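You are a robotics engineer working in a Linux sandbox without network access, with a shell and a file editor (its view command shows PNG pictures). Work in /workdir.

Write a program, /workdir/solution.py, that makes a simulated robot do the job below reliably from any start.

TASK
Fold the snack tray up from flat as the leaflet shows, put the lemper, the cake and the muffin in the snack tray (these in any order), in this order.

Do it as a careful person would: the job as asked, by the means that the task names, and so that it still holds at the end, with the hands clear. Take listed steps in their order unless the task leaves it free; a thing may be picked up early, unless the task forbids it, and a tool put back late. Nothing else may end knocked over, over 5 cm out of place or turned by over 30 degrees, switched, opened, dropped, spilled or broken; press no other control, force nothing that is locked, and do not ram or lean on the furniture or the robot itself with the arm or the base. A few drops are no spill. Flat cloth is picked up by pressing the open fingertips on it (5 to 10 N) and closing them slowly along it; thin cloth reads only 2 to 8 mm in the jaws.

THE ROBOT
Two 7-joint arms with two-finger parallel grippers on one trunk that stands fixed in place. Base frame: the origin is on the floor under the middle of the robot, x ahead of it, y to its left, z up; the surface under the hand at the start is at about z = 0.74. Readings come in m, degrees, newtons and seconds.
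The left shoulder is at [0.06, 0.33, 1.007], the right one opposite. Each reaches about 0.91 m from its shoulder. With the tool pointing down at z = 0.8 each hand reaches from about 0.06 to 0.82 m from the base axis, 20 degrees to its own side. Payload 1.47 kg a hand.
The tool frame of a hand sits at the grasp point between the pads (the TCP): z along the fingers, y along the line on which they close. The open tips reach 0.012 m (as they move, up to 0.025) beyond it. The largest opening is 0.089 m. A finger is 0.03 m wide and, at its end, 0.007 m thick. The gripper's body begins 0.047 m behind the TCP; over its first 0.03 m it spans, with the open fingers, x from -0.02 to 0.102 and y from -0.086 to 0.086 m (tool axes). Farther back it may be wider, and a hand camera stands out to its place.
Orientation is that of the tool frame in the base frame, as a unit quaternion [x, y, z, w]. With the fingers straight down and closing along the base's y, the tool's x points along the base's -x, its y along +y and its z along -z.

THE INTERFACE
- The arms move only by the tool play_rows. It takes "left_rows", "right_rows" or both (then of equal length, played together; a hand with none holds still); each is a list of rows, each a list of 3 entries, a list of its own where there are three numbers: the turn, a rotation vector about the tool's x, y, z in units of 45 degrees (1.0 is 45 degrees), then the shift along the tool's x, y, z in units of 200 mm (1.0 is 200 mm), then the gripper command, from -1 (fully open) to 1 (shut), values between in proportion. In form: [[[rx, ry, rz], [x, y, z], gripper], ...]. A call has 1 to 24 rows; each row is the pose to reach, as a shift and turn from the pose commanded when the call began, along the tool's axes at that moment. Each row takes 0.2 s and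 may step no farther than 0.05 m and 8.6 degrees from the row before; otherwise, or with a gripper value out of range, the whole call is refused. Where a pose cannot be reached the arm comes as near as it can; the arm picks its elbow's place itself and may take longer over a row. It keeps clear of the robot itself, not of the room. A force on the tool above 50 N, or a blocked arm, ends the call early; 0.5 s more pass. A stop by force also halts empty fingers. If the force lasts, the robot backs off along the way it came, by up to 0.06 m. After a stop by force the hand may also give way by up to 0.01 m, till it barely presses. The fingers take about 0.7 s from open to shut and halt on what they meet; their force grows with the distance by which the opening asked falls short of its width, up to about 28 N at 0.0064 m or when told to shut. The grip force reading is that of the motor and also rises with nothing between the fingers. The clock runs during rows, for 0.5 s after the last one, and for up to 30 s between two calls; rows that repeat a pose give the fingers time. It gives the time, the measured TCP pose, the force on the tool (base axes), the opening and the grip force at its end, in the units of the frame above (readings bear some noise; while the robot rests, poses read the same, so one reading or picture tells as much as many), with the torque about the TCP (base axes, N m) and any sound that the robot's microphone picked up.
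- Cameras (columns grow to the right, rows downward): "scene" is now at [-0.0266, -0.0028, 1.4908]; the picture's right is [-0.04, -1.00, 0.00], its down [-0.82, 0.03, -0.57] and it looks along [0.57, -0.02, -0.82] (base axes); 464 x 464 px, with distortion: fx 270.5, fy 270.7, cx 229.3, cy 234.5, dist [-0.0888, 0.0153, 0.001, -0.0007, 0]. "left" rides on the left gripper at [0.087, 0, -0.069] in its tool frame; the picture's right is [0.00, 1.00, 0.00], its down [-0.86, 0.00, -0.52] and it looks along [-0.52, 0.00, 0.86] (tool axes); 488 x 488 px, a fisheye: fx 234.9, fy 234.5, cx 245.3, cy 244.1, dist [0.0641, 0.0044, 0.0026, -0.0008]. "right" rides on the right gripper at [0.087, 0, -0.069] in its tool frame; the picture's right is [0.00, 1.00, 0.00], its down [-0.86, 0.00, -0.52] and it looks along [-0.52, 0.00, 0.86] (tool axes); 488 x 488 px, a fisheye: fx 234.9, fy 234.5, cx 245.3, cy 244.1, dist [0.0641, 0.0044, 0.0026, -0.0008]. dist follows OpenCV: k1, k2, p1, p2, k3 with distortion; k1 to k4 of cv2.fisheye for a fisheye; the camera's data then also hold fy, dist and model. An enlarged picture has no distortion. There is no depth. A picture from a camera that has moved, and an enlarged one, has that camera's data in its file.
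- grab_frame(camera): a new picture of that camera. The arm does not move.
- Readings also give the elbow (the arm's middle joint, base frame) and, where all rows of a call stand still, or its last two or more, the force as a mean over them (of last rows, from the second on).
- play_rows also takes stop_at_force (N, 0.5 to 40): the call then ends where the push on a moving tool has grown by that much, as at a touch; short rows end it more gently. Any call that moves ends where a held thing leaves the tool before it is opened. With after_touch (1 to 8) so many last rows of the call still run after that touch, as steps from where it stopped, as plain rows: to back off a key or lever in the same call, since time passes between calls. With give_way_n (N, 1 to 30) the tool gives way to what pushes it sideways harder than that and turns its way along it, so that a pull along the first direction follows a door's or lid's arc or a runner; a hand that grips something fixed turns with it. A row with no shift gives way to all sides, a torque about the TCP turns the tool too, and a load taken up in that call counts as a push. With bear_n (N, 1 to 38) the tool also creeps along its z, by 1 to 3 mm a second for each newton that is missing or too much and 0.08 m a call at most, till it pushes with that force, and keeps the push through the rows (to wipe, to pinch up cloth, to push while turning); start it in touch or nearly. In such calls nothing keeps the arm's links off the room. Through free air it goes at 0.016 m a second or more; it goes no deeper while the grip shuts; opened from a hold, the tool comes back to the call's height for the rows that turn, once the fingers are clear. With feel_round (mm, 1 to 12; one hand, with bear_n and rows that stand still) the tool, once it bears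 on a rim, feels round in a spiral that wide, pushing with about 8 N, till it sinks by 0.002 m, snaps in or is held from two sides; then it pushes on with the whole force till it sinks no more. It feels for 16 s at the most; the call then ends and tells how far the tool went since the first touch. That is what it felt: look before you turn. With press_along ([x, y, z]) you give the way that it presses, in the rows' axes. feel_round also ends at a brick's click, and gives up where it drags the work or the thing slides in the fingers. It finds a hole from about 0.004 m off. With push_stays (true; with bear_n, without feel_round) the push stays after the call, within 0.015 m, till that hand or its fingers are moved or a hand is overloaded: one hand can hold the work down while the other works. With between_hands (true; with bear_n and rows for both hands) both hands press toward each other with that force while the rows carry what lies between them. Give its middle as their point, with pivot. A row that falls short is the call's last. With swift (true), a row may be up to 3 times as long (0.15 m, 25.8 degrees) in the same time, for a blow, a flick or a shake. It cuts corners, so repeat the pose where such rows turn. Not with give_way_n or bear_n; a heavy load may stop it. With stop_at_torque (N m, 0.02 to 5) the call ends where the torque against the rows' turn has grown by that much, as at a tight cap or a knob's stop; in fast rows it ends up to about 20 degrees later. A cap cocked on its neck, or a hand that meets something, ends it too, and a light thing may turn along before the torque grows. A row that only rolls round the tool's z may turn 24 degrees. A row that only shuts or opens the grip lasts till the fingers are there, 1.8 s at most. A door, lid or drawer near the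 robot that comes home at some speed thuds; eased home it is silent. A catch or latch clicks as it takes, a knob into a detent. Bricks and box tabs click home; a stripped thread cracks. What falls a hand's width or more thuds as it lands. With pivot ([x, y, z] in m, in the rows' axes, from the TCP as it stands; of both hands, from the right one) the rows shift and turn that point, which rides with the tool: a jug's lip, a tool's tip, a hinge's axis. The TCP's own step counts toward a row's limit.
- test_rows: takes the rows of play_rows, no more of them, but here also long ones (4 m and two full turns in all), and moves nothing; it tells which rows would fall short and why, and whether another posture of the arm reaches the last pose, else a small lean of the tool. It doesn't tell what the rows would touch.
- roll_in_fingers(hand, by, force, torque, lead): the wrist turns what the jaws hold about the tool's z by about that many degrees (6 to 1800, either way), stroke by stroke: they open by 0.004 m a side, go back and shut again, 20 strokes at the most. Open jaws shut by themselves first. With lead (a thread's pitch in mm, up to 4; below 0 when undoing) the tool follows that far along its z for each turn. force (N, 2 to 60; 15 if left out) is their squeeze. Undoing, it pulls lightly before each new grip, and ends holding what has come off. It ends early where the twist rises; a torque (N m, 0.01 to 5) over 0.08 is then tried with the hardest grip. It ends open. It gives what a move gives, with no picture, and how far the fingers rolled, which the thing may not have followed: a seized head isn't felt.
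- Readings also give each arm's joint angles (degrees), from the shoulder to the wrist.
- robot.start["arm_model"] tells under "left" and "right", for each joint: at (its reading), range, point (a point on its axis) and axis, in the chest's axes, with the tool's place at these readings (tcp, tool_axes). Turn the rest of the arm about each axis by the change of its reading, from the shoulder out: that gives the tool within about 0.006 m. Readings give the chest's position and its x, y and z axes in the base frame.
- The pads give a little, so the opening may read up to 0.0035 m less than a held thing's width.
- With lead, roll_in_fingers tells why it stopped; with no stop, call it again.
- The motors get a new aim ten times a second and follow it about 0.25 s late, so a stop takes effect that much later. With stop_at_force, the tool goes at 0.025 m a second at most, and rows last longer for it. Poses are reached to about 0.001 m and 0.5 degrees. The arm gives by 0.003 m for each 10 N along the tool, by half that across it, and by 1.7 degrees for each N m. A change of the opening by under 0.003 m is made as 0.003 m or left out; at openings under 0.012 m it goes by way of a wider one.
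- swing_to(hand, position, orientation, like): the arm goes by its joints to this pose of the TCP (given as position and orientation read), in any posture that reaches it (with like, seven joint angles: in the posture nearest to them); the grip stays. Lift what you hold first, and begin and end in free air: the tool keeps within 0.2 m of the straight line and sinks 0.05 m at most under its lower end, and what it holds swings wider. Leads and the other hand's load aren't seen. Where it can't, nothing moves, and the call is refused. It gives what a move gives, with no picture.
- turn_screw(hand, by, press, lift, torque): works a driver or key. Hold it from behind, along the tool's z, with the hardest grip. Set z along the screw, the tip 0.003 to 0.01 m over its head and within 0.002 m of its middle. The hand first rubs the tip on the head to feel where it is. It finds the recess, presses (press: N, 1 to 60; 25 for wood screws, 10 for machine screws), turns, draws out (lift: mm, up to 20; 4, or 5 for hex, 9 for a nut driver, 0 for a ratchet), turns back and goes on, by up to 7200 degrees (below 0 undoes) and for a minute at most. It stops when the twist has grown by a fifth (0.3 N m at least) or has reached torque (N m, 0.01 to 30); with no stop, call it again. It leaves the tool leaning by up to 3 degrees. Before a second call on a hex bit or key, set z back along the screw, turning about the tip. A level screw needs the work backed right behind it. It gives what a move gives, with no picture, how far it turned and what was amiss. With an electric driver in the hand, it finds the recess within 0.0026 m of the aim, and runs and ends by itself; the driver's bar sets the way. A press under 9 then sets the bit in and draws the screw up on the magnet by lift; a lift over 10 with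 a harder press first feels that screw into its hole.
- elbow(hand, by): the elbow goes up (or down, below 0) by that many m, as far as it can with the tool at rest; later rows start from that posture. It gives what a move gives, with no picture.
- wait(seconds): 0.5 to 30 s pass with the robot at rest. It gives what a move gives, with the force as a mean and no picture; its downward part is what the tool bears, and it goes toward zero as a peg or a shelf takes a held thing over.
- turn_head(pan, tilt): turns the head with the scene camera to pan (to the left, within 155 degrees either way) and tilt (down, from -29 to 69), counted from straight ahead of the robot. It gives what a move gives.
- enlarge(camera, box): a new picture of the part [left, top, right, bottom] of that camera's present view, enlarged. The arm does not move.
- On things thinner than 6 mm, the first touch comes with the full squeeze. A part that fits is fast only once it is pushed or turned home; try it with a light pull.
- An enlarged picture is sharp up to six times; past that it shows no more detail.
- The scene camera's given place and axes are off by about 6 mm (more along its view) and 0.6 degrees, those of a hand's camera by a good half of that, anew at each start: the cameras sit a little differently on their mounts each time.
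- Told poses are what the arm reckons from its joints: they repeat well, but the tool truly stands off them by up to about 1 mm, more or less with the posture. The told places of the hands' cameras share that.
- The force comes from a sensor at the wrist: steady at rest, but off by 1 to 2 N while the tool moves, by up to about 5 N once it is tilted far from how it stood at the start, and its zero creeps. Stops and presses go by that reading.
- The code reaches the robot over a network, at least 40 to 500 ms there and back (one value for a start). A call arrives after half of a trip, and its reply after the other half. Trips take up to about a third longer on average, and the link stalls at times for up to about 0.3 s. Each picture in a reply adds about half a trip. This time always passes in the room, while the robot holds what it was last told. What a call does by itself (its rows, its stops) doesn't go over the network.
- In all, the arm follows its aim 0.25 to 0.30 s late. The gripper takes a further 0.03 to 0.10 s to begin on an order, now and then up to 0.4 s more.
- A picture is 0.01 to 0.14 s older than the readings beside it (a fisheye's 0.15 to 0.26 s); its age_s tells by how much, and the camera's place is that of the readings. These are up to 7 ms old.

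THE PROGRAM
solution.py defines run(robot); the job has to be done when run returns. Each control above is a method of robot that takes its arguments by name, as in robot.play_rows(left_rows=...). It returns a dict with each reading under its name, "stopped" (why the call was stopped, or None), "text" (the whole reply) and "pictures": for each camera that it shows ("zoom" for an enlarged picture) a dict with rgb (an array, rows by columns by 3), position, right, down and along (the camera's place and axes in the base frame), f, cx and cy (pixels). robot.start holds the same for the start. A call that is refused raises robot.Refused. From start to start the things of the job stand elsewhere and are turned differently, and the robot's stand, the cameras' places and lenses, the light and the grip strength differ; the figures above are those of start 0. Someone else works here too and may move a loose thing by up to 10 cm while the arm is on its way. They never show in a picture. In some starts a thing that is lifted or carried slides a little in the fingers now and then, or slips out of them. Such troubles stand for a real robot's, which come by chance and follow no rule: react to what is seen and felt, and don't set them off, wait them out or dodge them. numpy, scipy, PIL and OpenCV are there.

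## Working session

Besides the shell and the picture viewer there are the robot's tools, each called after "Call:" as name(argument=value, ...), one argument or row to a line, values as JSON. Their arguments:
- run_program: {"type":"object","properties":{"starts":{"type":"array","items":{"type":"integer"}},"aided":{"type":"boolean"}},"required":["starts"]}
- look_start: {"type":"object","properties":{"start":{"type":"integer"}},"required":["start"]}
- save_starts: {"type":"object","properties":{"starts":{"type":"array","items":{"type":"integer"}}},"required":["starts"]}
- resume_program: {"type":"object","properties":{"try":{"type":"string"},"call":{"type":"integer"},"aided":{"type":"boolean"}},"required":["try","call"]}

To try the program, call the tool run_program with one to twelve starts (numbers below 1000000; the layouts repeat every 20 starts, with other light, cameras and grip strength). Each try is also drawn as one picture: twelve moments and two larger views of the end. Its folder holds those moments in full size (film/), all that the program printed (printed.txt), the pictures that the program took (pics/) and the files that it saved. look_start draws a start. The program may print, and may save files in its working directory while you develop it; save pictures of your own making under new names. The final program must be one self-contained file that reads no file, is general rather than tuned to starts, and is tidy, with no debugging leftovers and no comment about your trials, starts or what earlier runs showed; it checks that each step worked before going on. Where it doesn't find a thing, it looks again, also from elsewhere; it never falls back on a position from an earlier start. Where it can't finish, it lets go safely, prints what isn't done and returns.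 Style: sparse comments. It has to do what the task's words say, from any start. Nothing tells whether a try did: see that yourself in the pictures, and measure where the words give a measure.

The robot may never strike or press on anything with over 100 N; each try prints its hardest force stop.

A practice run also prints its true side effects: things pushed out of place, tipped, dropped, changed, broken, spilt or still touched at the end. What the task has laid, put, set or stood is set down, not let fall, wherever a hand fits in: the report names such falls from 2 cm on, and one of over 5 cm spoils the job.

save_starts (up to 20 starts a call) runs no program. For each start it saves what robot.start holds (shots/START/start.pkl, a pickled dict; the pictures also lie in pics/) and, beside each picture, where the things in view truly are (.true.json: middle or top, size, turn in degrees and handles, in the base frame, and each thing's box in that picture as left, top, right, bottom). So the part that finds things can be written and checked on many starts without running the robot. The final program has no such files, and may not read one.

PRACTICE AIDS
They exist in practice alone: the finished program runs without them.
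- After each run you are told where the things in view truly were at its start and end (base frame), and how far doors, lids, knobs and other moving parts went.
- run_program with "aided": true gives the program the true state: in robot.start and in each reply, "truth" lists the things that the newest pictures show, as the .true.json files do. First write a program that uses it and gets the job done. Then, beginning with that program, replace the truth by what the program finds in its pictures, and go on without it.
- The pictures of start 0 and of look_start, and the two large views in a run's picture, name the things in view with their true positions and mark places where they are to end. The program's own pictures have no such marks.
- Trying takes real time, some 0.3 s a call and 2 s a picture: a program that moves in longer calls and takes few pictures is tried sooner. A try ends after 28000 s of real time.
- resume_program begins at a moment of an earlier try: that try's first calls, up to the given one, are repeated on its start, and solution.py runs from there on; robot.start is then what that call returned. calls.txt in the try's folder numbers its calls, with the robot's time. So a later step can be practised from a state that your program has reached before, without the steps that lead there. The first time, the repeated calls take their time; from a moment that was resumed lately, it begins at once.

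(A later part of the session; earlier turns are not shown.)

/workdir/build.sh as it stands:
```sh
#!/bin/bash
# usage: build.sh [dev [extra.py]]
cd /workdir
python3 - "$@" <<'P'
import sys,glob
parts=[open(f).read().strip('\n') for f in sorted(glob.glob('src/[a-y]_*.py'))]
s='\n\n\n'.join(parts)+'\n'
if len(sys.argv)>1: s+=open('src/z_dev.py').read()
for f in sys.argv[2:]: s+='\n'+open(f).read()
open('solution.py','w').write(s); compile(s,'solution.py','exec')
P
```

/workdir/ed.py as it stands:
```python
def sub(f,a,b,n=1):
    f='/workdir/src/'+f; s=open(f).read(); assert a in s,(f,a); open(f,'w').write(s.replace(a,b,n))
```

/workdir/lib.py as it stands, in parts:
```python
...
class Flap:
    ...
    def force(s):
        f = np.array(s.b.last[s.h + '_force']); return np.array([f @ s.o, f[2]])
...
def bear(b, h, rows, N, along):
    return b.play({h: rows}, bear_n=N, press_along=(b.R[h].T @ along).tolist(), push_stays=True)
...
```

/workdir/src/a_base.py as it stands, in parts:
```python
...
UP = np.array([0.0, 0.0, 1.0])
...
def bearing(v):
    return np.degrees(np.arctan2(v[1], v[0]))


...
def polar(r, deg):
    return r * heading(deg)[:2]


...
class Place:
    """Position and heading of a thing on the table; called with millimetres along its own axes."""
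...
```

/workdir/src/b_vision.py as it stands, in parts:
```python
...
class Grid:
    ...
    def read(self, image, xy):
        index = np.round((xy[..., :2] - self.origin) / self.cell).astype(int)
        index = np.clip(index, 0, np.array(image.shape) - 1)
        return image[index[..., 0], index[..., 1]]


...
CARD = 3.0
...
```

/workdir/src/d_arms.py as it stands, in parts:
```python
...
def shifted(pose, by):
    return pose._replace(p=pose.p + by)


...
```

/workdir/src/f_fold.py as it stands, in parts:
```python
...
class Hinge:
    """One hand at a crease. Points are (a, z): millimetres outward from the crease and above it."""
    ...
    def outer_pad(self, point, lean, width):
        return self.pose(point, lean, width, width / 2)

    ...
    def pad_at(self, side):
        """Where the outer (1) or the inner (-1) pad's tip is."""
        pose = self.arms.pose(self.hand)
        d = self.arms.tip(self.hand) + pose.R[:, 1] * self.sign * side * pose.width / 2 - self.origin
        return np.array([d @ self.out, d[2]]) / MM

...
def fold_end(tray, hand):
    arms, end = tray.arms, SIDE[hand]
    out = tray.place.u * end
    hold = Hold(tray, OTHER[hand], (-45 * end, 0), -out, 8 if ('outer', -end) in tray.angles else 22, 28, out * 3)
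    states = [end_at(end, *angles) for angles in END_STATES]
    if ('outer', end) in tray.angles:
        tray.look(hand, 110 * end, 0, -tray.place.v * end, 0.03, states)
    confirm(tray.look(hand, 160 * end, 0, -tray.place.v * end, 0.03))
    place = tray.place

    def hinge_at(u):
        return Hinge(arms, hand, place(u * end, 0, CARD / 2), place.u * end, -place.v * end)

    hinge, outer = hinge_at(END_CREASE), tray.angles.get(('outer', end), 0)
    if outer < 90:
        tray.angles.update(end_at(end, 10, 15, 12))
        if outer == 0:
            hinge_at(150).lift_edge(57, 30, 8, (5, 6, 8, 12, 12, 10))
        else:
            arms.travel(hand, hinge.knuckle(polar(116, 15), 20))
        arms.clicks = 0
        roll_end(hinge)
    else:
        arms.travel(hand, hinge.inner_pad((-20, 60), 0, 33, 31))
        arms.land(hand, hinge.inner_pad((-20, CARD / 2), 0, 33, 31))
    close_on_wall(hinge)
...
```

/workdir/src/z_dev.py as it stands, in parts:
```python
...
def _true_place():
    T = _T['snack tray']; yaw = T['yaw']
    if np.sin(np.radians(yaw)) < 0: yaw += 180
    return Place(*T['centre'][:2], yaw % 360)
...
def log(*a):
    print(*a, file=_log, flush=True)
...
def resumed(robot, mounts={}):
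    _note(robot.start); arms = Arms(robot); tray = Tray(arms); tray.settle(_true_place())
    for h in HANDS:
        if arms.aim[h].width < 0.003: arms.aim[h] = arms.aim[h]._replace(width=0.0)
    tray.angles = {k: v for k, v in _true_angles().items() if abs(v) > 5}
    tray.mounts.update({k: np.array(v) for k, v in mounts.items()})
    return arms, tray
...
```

Call:
resume_program(
  try="055_start14",
  call=183,
  aided=true,
)

```text
start 14: the program ran to its end; ended at 428 s after 16 calls; force stops 0; side effects: st box is still touched; st box right inner is still touched; picture: runs/056_start14/film.png
truly, at the start (base frame, m): snack tray middle [0.455, 0.299, 0.741], turned -89.0 degrees; lemper middle [0.469, -0.061, 0.766], turned -36.0 degrees; snack tray inside top [0.459, 0.299, 0.743], turned -89.0 degrees; cake middle [0.534, -0.105, 0.765], turned -121.0 degrees; muffin middle [0.598, -0.147, 0.767], turned -124.0 degrees; snack tray left back ear middle [0.533, 0.419, 0.741], turned to 0.0 degrees (shut 90.0, open 0.0); snack tray left outer wall middle [0.453, 0.421, 0.741], turned to 0.0 degrees (shut 90.0, open 0.0); snack tray left wall top middle [0.453, 0.449, 0.741], turned to -0.0 degrees (shut 90.0, open 0.0); snack tray left inner wall middle [0.453, 0.475, 0.741], turned to -0.0 degrees (shut 90.0, open 0.0); snack tray back wall middle [0.535, 0.3, 0.741], turned to -0.0 degrees (shut 90.0, open 0.0); snack tray left front ear middle [0.374, 0.417, 0.741], turned to -0.0 degrees (shut 90.0, open 0.0); snack tray front wall middle [0.374, 0.298, 0.741], turned to -0.0 degrees (shut 90.0, open 0.0); tray leaflet middle [0.784, 0.312, 0.873], turned -76.0 degrees; snack tray right back ear middle [0.535, 0.18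, 0.741], turned to -0.0 degrees (shut 90.0, open 0.0); snack tray right outer wall middle [0.456, 0.176, 0.741], turned to 0.0 degrees (shut 90.0, open 0.0); cake board middle [0.534, -0.105, 0.744], turned -124.0 degrees
truly, at the end (base frame, m): snack tray middle [0.435, 0.263, 0.741], turned -90.0 degrees; lemper middle [0.469, -0.061, 0.766], turned -36.0 degrees; snack tray inside top [0.439, 0.263, 0.743], turned -90.0 degrees; cake middle [0.534, -0.105, 0.765], turned -121.0 degrees; muffin middle [0.598, -0.147, 0.767], turned -124.0 degrees; snack tray right inner wall middle [0.435, 0.088, 0.755], turned to 11.5 degrees (shut 90.0, open 0.0); snack tray right wall top middle [0.435, 0.113, 0.744], turned to 11.7 degrees (shut 90.0, open 0.0); snack tray left back ear middle [0.47, 0.362, 0.767], turned to 80.8 degrees (shut 90.0, open 0.0); snack tray left front ear middle [0.401, 0.362, 0.766], turned to 80.3 degrees (shut 90.0, open 0.0); snack tray right outer wall middle [0.435, 0.14, 0.742], turned to 2.1 degrees (shut 90.0, open 0.0); snack tray left outer wall middle [0.435, 0.385, 0.742], turned to 0.0 degrees (shut 90.0, open 0.0); snack tray back wall middle [0.495, 0.263, 0.765], turned to 82.9 degrees (shut 90.0, open 0.0); snack tray front wall middle [0.377, 0.263, 0.766], turned to 84.9 degrees (shut 90.0, open 0.0); snack tray right back ear middle [0.471, 0.164, 0.767], turned to 81.0 degrees (shut 90.0, open 0.0); snack tray right front ear middle [0.401, 0.164, 0.766], turned to 80.7 degrees (shut 90.0, open 0.0); snack tray left wall top middle [0.435, 0.413, 0.742], turned to -0.0 degrees (shut 90.0, open 0.0)
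truly, parts that move: snack tray left back ear turns from 90 (shut) to 0 (open) degrees: 0 at the start, -78.9 to 156.9 on the way, 80.8 at the end; snack tray left outer wall turns from 90 (shut) to 0 (open) degrees: 0 at the start, 0 to 0 on the way, 0 at the end; snack tray left wall top turns from 90 (shut) to 0 (open) degrees: -0 at the start, -0 to -0 on the way, -0 at the end; snack tray left inner wall turns from 90 (shut) to 0 (open) degrees: -0 at the start, -0 to -0 on the way, -0 at the end; snack tray back wall turns from 90 (shut) to 0 (open) degrees: -0 at the start, -0 to 161 on the way, 82.9 at the end; snack tray left front ear turns from 90 (shut) to 0 (open) degrees: -0 at the start, -78.9 to 156 on the way, 80.3 at the end; snack tray front wall turns from 90 (shut) to 0 (open) degrees: -0 at the start, -0 to 161.6 on the way, 84.9 at the end; snack tray right back ear turns from 90 (shut) to 0 (open) degrees: -0 at the start, -78.9 to 157.8 on the way, 81 at the end
```

```bash
cd /workdir && cat runs/056_start14/trace.txt | cut -c1-230
```

```text
   406.1 [0.4358, 0.3146, 0.7705] [-0.7, -1.5, 27.1] [0.16, -0.12, 0.03] [-5.8, 8.2, 0.4, 145.5, 41.1, 34.2, 48.8] [0.1531, 0.339, 1.2901] [0.2, -8.7, 2.0] [0.1969, -0.2091, 1.242]
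   407.5 [0.4358, 0.3147, 0.7705] [-0.9, -1.7, 27.3] [0.19, -0.13, 0.05] [-5.8, 8.2, 0.4, 145.5, 41.1, 34.2, 48.8] [0.1531, 0.339, 1.2901] [0.4, -7.9, 1.6] [0.1969, -0.2091, 1.242]
   408.8 [0.4358, 0.3147, 0.7705] [-0.7, -1.6, 27.3] [0.18, -0.11, 0.04] [-5.8, 8.2, 0.4, 145.5, 41.1, 34.2, 48.9] [0.1531, 0.339, 1.2901] [0.4, -7.8, 1.5] [0.1969, -0.2091, 1.242]
   410.2 [0.4358, 0.3147, 0.7705] [-0.8, -1.5, 27.3] [0.18, -0.12, 0.05] [-5.8, 8.2, 0.4, 145.5, 41.1, 34.2, 48.9] [0.1531, 0.339, 1.2901] [0.4, -7.8, 1.5] [0.1969, -0.2091, 1.242]
   411.6 [0.4358, 0.3147, 0.7705] [-0.8, -1.5, 27.2] [0.19, -0.12, 0.05] [-5.8, 8.2, 0.4, 145.5, 41.1, 34.2, 48.9] [0.1531, 0.339, 1.2901] [0.4, -7.7, 1.5] [0.1969, -0.2091, 1.242]
   413.0 [0.4358, 0.3148, 0.7705] [-0.8, -1.3, 27.3] [0.17, -0.12, 0.05] [-5.8, 8.2, 0.4, 145.5, 41.1, 34.2, 48.9] [0.1531, 0.339, 1.2901] [0.4, -7.7, 1.5] [0.1969, -0.2091, 1.242]
   414.4 [0.4358, 0.3148, 0.7705] [-0.7, -1.3, 27.3] [0.18, -0.1, 0.03] [-5.8, 8.2, 0.4, 145.5, 41.0, 34.2, 48.9] [0.1531, 0.339, 1.2901] [0.5, -7.8, 1.6] [0.1969, -0.2091, 1.242]
   415.7 [0.4358, 0.3148, 0.7705] [-0.8, -1.4, 27.2] [0.2, -0.11, 0.05] [-5.8, 8.2, 0.4, 145.5, 41.0, 34.2, 48.9] [0.1531, 0.339, 1.2901] [0.4, -7.7, 1.6] [0.1969, -0.2091, 1.242]
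   417.0 [0.4358, 0.3148, 0.7705] [-0.9, -1.3, 27.2] [0.19, -0.12, 0.05] [-5.8, 8.2, 0.4, 145.5, 41.0, 34.2, 48.9] [0.1531, 0.339, 1.2901] [0.5, -7.7, 1.5] [0.1969, -0.2091, 1.242]
   418.4 [0.4358, 0.3149, 0.7705] [-0.8, -1.2, 27.1] [0.18, -0.11, 0.05] [-5.8, 8.2, 0.4, 145.5, 41.0, 34.2, 48.9] [0.1531, 0.339, 1.2901] [0.5, -7.8, 1.6] [0.1969, -0.2091, 1.242]
   419.7 [0.4358, 0.3149, 0.7705] [-0.9, -1.3, 27.1] [0.2, -0.12, 0.05] [-5.8, 8.2, 0.4, 145.5, 41.0, 34.2, 48.9] [0.1531, 0.339, 1.2901] [0.5, -7.7, 1.6] [0.1969, -0.2091, 1.242]
   421.0 [0.4358, 0.3149, 0.7705] [-0.9, -1.3, 27.3] [0.21, -0.12, 0.05] [-5.8, 8.2, 0.4, 145.5, 41.0, 34.2, 48.9] [0.1531, 0.339, 1.2901] [0.5, -7.7, 1.7] [0.1969, -0.2091, 1.242]
   422.4 [0.4358, 0.3149, 0.7705] [-0.8, -1.2, 27.2] [0.19, -0.11, 0.04] [-5.8, 8.2, 0.4, 145.5, 41.0, 34.2, 48.9] [0.1531, 0.339, 1.2901] [0.5, -7.6, 1.6] [0.1969, -0.2091, 1.242]
   423.7 [0.4358, 0.3149, 0.7705] [-0.8, -1.1, 27.3] [0.21, -0.12, 0.05] [-5.8, 8.2, 0.4, 145.5, 41.0, 34.2, 48.9] [0.1531, 0.339, 1.2901] [0.5, -7.5, 1.6] [0.1969, -0.2091, 1.242]
   425.1 [0.4358, 0.315, 0.7705] [-0.8, -1.1, 27.2] [0.2, -0.1, 0.04] [-5.8, 8.2, 0.4, 145.5, 41.0, 34.2, 48.9] [0.1531, 0.339, 1.2901] [0.5, -7.6, 1.6] [0.1969, -0.2091, 1.242]
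   426.5 [0.4358, 0.315, 0.7705] [-0.9, -1.2, 27.2] [0.23, -0.12, 0.05] [-5.8, 8.2, 0.4, 145.5, 41.0, 34.2, 48.9] [0.1531, 0.339, 1.2901] [0.6, -7.5, 1.7] [0.1969, -0.2091, 1.242]
   427.9 [0.4358, 0.315, 0.7705] [-1.0, -1.0, 27.2] [0.21, -0.13, 0.04] [-5.8, 8.2, 0.4, 145.5, 41.0, 34.2, 48.9] [0.1531, 0.339, 1.2901] [0.6, -7.5, 1.7] [0.1969, -0.2091, 1.242]
```

```bash
cd /workdir && cat > e.py <<'E'
def run(robot):
    arms,tray=resumed(robot)
    def show(r):
        log('  ', r['time_s'], r['left_position'], r['left_force'], r['left_moment'], r['left_joint angles'], r['right_force'], r['right_position'])
    place=_true_place(); place=Place(*place(-1.8,-0.7)[:2],place.yaw+0.3); end=-1; hand='right'
    self=Hinge(arms, hand, place(150 * end, 0, CARD / 2), place.u * end, -place.v * end)
    arms.aim[hand]=arms.aim[hand]._replace(width=0.03)
    sideways = np.cross(UP, self.out); lean=7; width=30; force=8
    for turn in (12,10):
        radius, angle = np.linalg.norm(self.pad_at(1)), bearing(self.pad_at(1))
        rows = [self.outer_pad(polar(radius, angle + turn * k), lean, width) for k in np.arange(1, 6) / 5]
        ease = (arms.aim[hand].p - rows[0].p) @ sideways + np.clip(arms.force(hand) @ sideways / 1200, -0.004, 0.004)
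        a, z = polar(1, angle + turn * 0.6)
        try: arms.bear(hand, [shifted(pose, sideways * ease) for pose in rows], force, -self.out * a - UP * z)
        except Trouble as e: log(arms.reading['text']); break
        show(arms.reading)
E
./build.sh dev e.py
```

```text
(no output)
```

Call:
resume_program(
  try="055_start14",
  call=183,
  aided=true,
)

```text
start 14: the program ran to its end; ended at 408 s after 1 calls; force stops 1, the hardest at 50 N; side effects: st box is still touched; picture: runs/057_start14/film.png
truly, at the start (base frame, m): snack tray middle [0.455, 0.299, 0.741], turned -89.0 degrees; lemper middle [0.469, -0.061, 0.766], turned -36.0 degrees; snack tray inside top [0.459, 0.299, 0.743], turned -89.0 degrees; cake middle [0.534, -0.105, 0.765], turned -121.0 degrees; muffin middle [0.598, -0.147, 0.767], turned -124.0 degrees; snack tray left back ear middle [0.533, 0.419, 0.741], turned to 0.0 degrees (shut 90.0, open 0.0); snack tray left outer wall middle [0.453, 0.421, 0.741], turned to 0.0 degrees (shut 90.0, open 0.0); snack tray left wall top middle [0.453, 0.449, 0.741], turned to -0.0 degrees (shut 90.0, open 0.0); snack tray left inner wall middle [0.453, 0.475, 0.741], turned to -0.0 degrees (shut 90.0, open 0.0); snack tray back wall middle [0.535, 0.3, 0.741], turned to -0.0 degrees (shut 90.0, open 0.0); snack tray left front ear middle [0.374, 0.417, 0.741], turned to -0.0 degrees (shut 90.0, open 0.0); snack tray front wall middle [0.374, 0.298, 0.741], turned to -0.0 degrees (shut 90.0, open 0.0); tray leaflet middle [0.784, 0.312, 0.873], turned -76.0 degrees; snack tray right back ear middle [0.535, 0.18, 0.741], turned to -0.0 degrees (shut 90.0, open 0.0); snack tray right outer wall middle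 [0.456, 0.176, 0.741], turned to 0.0 degrees (shut 90.0, open 0.0); cake board middle [0.534, -0.105, 0.744], turned -124.0 degrees
truly, at the end (base frame, m): snack tray middle [0.436, 0.267, 0.741], turned -90.0 degrees; lemper middle [0.469, -0.061, 0.766], turned -36.0 degrees; snack tray inside top [0.44, 0.267, 0.743], turned -90.0 degrees; cake middle [0.534, -0.105, 0.765], turned -121.0 degrees; muffin middle [0.598, -0.147, 0.767], turned -124.0 degrees; snack tray right inner wall middle [0.437, 0.09, 0.742], turned to -0.5 degrees (shut 90.0, open 0.0); snack tray left back ear middle [0.47, 0.366, 0.767], turned to 80.7 degrees (shut 90.0, open 0.0); snack tray right wall top middle [0.436, 0.117, 0.742], turned to -0.2 degrees (shut 90.0, open 0.0); snack tray left front ear middle [0.4, 0.366, 0.766], turned to 80.2 degrees (shut 90.0, open 0.0); snack tray back wall middle [0.495, 0.267, 0.765], turned to 82.9 degrees (shut 90.0, open 0.0); snack tray front wall middle [0.377, 0.267, 0.766], turned to 84.9 degrees (shut 90.0, open 0.0); snack tray right outer wall middle [0.436, 0.145, 0.742], turned to 0.4 degrees (shut 90.0, open 0.0); snack tray left outer wall middle [0.435, 0.39, 0.742], turned to 0.1 degrees (shut 90.0, open 0.0); snack tray right front ear middle [0.402, 0.168, 0.766], turned to 80.6 degrees (shut 90.0, open 0.0); snack tray right back ear middle [0.471, 0.168, 0.767], turned to 81.0 degrees (shut 90.0, open 0.0); snack tray left wall top middle [0.435, 0.417, 0.742], turned to -0.0 degrees (shut 90.0, open 0.0)
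truly, parts that move: snack tray left back ear turns from 90 (shut) to 0 (open) degrees: 0 at the start, 0 to 80.8 on the way, 80.7 at the end; snack tray left outer wall turns from 90 (shut) to 0 (open) degrees: 0 at the start, 0 to 0.1 on the way, 0.1 at the end; snack tray left wall top turns from 90 (shut) to 0 (open) degrees: -0 at the start, -0 to -0 on the way, -0 at the end; snack tray left inner wall turns from 90 (shut) to 0 (open) degrees: -0 at the start, -0 to -0 on the way, -0 at the end; snack tray back wall turns from 90 (shut) to 0 (open) degrees: -0 at the start, -0 to 82.9 on the way, 82.9 at the end; snack tray left front ear turns from 90 (shut) to 0 (open) degrees: -0 at the start, -0 to 80.3 on the way, 80.2 at the end; snack tray front wall turns from 90 (shut) to 0 (open) degrees: -0 at the start, -0 to 84.9 on the way, 84.9 at the end; snack tray right back ear turns from 90 (shut) to 0 (open) degrees: -0 at the start, -0 to 81 on the way, 81 at the end
```

```bash
cd /workdir && cat runs/057_start14/trace.txt | cut -c1-330 | head -30
```

```text
#1 407.9 bear R [-179.5   -2.2   29.7] w30.0 g0.0 F[0.4, -0.7, 0.4] q[40, 28, 7, 112, 3, 35, -137] | [ 0.435  0.267 90.   ] tilt 0 W 85/83 L 80/81 0/-0/0 R 81/81 0/-0/-0 STOP row 5 (left hand): the force on the tool passed its limit at 50 
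time_s: 407.9
left_position: [0.4361, 0.3153, 0.771]
left_orientation: [0.693, 0.696, -0.126, 0.139]
left_force: [-1.4, 0.4, 2.1]
left_moment: [0.08, -0.08, 0.04]
left_gripper_width: 0.0
left_grip_force: 22.4
left_joint angles: [-5.7, 8.0, 0.3, 145.5, 40.6, 34.3, 49.4]
left_elbow: [0.1531, 0.339, 1.2901]
right_position: [0.4372, 0.0845, 0.794]
right_orientation: [-0.005, 0.998, 0.061, 0.001]
right_force: [0.4, -0.7, 0.4]
right_moment: [0.1, 0.05, 0.01]
right_gripper_width: 0.03
right_grip_force: 0.0
right_joint angles: [40.0, 27.6, 6.9, 112.1, 2.9, 35.4, -136.9]
right_elbow: [0.1951, -0.2082, 1.2428]
right joints allow a turn about the tool's z of: [350.0, -80.0]
chest position: [0.0001, 0.0, 1.0068]
chest axes: [[1.0, 0.0, 0.0001], [0.0, 1.0, 0.0], [-0.0001, 0.0, 1.0]]
head pan, tilt: [0.0, 55.0]
stops so far: 1, the hardest at 50 N
stopped in row 5 (left hand): the force on the tool passed its limit at 50 N (the readings are from after the stop); the commanded pose is now the measured one
```

```bash
cd /workdir && python3 - <<'E'
s=open('e.py').read()
s=s.replace("for turn in (12,10):","for turn in (3,3,3,3,3,3,3,3):").replace("np.arange(1, 6) / 5","np.arange(1, 3) / 2")
open('e.py','w').write(s)
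E
./build.sh dev e.py
```

```text
(no output)
```

Call:
resume_program(
  try="055_start14",
  call=183,
  aided=true,
)

```text
start 14: the program ran to its end; ended at 417 s after 8 calls; force stops 0; side effects: st box is still touched; st box right inner is still touched; picture: runs/058_start14/film.png
truly, at the start (base frame, m): snack tray middle [0.455, 0.299, 0.741], turned -89.0 degrees; lemper middle [0.469, -0.061, 0.766], turned -36.0 degrees; snack tray inside top [0.459, 0.299, 0.743], turned -89.0 degrees; cake middle [0.534, -0.105, 0.765], turned -121.0 degrees; muffin middle [0.598, -0.147, 0.767], turned -124.0 degrees; snack tray left back ear middle [0.533, 0.419, 0.741], turned to 0.0 degrees (shut 90.0, open 0.0); snack tray left outer wall middle [0.453, 0.421, 0.741], turned to 0.0 degrees (shut 90.0, open 0.0); snack tray left wall top middle [0.453, 0.449, 0.741], turned to -0.0 degrees (shut 90.0, open 0.0); snack tray left inner wall middle [0.453, 0.475, 0.741], turned to -0.0 degrees (shut 90.0, open 0.0); snack tray back wall middle [0.535, 0.3, 0.741], turned to -0.0 degrees (shut 90.0, open 0.0); snack tray left front ear middle [0.374, 0.417, 0.741], turned to -0.0 degrees (shut 90.0, open 0.0); snack tray front wall middle [0.374, 0.298, 0.741], turned to -0.0 degrees (shut 90.0, open 0.0); tray leaflet middle [0.784, 0.312, 0.873], turned -76.0 degrees; snack tray right back ear middle [0.535, 0.18, 0.741], turned to -0.0 degrees (shut 90.0, open 0.0); snack tray right outer wall middle [0.456, 0.176, 0.741], turned to 0.0 degrees (shut 90.0, open 0.0); cake board middle [0.534, -0.105, 0.744], turned -124.0 degrees
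truly, at the end (base frame, m): snack tray middle [0.435, 0.263, 0.741], turned -90.0 degrees; lemper middle [0.469, -0.061, 0.766], turned -36.0 degrees; snack tray inside top [0.439, 0.263, 0.743], turned -90.0 degrees; cake middle [0.534, -0.105, 0.765], turned -121.0 degrees; muffin middle [0.598, -0.147, 0.767], turned -124.0 degrees; snack tray right inner wall middle [0.435, 0.095, 0.763], turned to 17.3 degrees (shut 90.0, open 0.0); snack tray left back ear middle [0.47, 0.361, 0.767], turned to 80.8 degrees (shut 90.0, open 0.0); snack tray left front ear middle [0.401, 0.361, 0.766], turned to 80.3 degrees (shut 90.0, open 0.0); snack tray right wall top middle [0.435, 0.113, 0.743], turned to 31.5 degrees (shut 90.0, open 0.0); snack tray left outer wall middle [0.435, 0.385, 0.742], turned to 0.0 degrees (shut 90.0, open 0.0); snack tray right outer wall middle [0.435, 0.14, 0.741], turned to -0.0 degrees (shut 90.0, open 0.0); snack tray back wall middle [0.495, 0.263, 0.765], turned to 82.9 degrees (shut 90.0, open 0.0); snack tray front wall middle [0.377, 0.262, 0.766], turned to 84.9 degrees (shut 90.0, open 0.0); snack tray right back ear middle [0.471, 0.164, 0.767], turned to 81.0 degrees (shut 90.0, open 0.0); snack tray right front ear middle [0.401, 0.164, 0.766], turned to 80.7 degrees (shut 90.0, open 0.0); snack tray left wall top middle [0.435, 0.412, 0.742], turned to -0.0 degrees (shut 90.0, open 0.0)
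truly, parts that move: snack tray left back ear turns from 90 (shut) to 0 (open) degrees: 0 at the start, 0 to 80.8 on the way, 80.8 at the end; snack tray left outer wall turns from 90 (shut) to 0 (open) degrees: 0 at the start, 0 to 0 on the way, 0 at the end; snack tray left wall top turns from 90 (shut) to 0 (open) degrees: -0 at the start, -0 to -0 on the way, -0 at the end; snack tray left inner wall turns from 90 (shut) to 0 (open) degrees: -0 at the start, -0 to -0 on the way, -0 at the end; snack tray back wall turns from 90 (shut) to 0 (open) degrees: -0 at the start, -0 to 82.9 on the way, 82.9 at the end; snack tray left front ear turns from 90 (shut) to 0 (open) degrees: -0 at the start, -0 to 80.3 on the way, 80.3 at the end; snack tray front wall turns from 90 (shut) to 0 (open) degrees: -0 at the start, -0 to 84.9 on the way, 84.9 at the end; snack tray right back ear turns from 90 (shut) to 0 (open) degrees: -0 at the start, -0 to 81 on the way, 81 at the end
```

```bash
cd /workdir && cat runs/058_start14/trace.txt | grep -E "^#|^  " | sed -E 's/ q\[[^]]*\]//; s/ OTHER.*//; s/ +/ /g' | cut -c1-200 | head -30
```

```text
#1 407.4 bear R [-177.3 -1.8 28. ] w31.6 g4.3 F[-0.9, -8.6, 2.4] | [ 0.435 0.262 90. ] tilt 0 W 85/83 L 80/81 0/-0/0 R 81/81 2/13/13
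 407.4 [0.4358, 0.3146, 0.7705] [-0.7, -1.5, 27.1] [0.18, -0.12, 0.04] [-5.8, 8.2, 0.4, 145.5, 41.1, 34.2, 48.8] [-0.9, -8.6, 2.4] [0.4368, 0.0817, 0.7922]
#2 408.7 bear R [-176.8 -2. 29.5] w31.2 g3.4 F[0.5, -7.8, 1.9] | [ 0.435 0.262 90. ] tilt 0 W 85/83 L 80/81 0/-0/0 R 81/81 3/13/13
 408.7 [0.4358, 0.3147, 0.7705] [-0.6, -1.5, 27.0] [0.17, -0.11, 0.04] [-5.8, 8.2, 0.4, 145.5, 41.1, 34.2, 48.9] [0.5, -7.8, 1.9] [0.437, 0.0822, 0.7938]
#3 410.0 bear R [-175.3 -2. 31.8] w31.2 g3.8 F[0.1, -8.2, 2.2] | [ 0.435 0.262 90. ] tilt 0 W 85/83 L 80/81 0/-0/0 R 81/81 3/15/14
 410.0 [0.4358, 0.3147, 0.7705] [-0.8, -1.4, 27.3] [0.17, -0.13, 0.04] [-5.8, 8.2, 0.4, 145.5, 41.1, 34.2, 48.9] [0.1, -8.2, 2.2] [0.437, 0.0838, 0.7961]
#4 411.4 bear R [-174.1 -1.9 34.2] w31.2 g3.4 F[0.3, -7.8, 2.4] | [ 0.435 0.262 90. ] tilt 0 W 85/83 L 80/81 0/-0/0 R 81/81 4/16/15
 411.4 [0.4358, 0.3147, 0.7705] [-0.9, -1.3, 27.1] [0.17, -0.13, 0.05] [-5.8, 8.2, 0.4, 145.5, 41.1, 34.2, 48.9] [0.3, -7.8, 2.4] [0.4369, 0.0849, 0.7985]
#5 412.9 bear R [-171.4 -1.9 36.7] w30.8 g3.2 F[1.0, -5.6, 2.1] | [ 0.435 0.262 90. ] tilt 0 W 85/83 L 80/81 0/-0/0 R 81/81 1/24/15
 412.9 [0.4358, 0.3148, 0.7705] [-0.5, -1.7, 26.9] [0.19, -0.12, 0.05] [-5.8, 8.2, 0.4, 145.5, 41.0, 34.2, 48.9] [1.0, -5.6, 2.1] [0.437, 0.0875, 0.801]
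#6 414.2 bear R [-170.1 -1.8 36.7] w31.2 g3.6 F[-1.8, -8.3, 4.4] | [ 0.435 0.262 90. ] tilt 0 W 85/83 L 80/81 0/-0/0 R 81/81 -0/26/16
 414.2 [0.4358, 0.3148, 0.7705] [-0.8, -1.2, 27.1] [0.17, -0.14, 0.04] [-5.8, 8.2, 0.4, 145.5, 41.1, 34.2, 48.9] [-1.8, -8.3, 4.4] [0.4369, 0.0889, 0.801]
#7 415.5 bear R [-168.2 -2. 39.2] w30.8 g3.2 F[1.5, -6.3, 3.2] | [ 0.435 0.262 90. ] tilt 0 W 85/83 L 80/81 0/-0/0 R 81/81 -0/29/16
 415.5 [0.4358, 0.3148, 0.7705] [-0.6, -1.4, 27.3] [0.19, -0.1, 0.04] [-5.8, 8.2, 0.4, 145.5, 41.1, 34.2, 48.9] [1.5, -6.3, 3.2] [0.437, 0.0907, 0.8035]
#8 416.9 bear R [-167.1 -1.8 41. ] w31.2 g3.3 F[-2.4, -7.8, 5.1] | [ 0.435 0.263 90. ] tilt 0 W 85/83 L 80/81 0/-0/0 R 81/81 -0/32/17
 416.9 [0.4358, 0.3148, 0.7705] [-0.5, -1.4, 27.0] [0.19, -0.11, 0.05] [-5.8, 8.2, 0.4, 145.5, 41.1, 34.1, 48.8] [-2.4, -7.8, 5.1] [0.4369, 0.0931, 0.8053]
```

```bash
cd /workdir && python3 - <<'E'
from ed import sub
sub('f_fold.py',"else 22, 28, out * 3)","else 22, 28, -out * 4)")
sub('f_fold.py',"(5, 6, 8, 12, 12, 10)","(5, 6, 8, 8, 8, 9, 9)")
E
./build.sh dev
```

```text
(no output)
```

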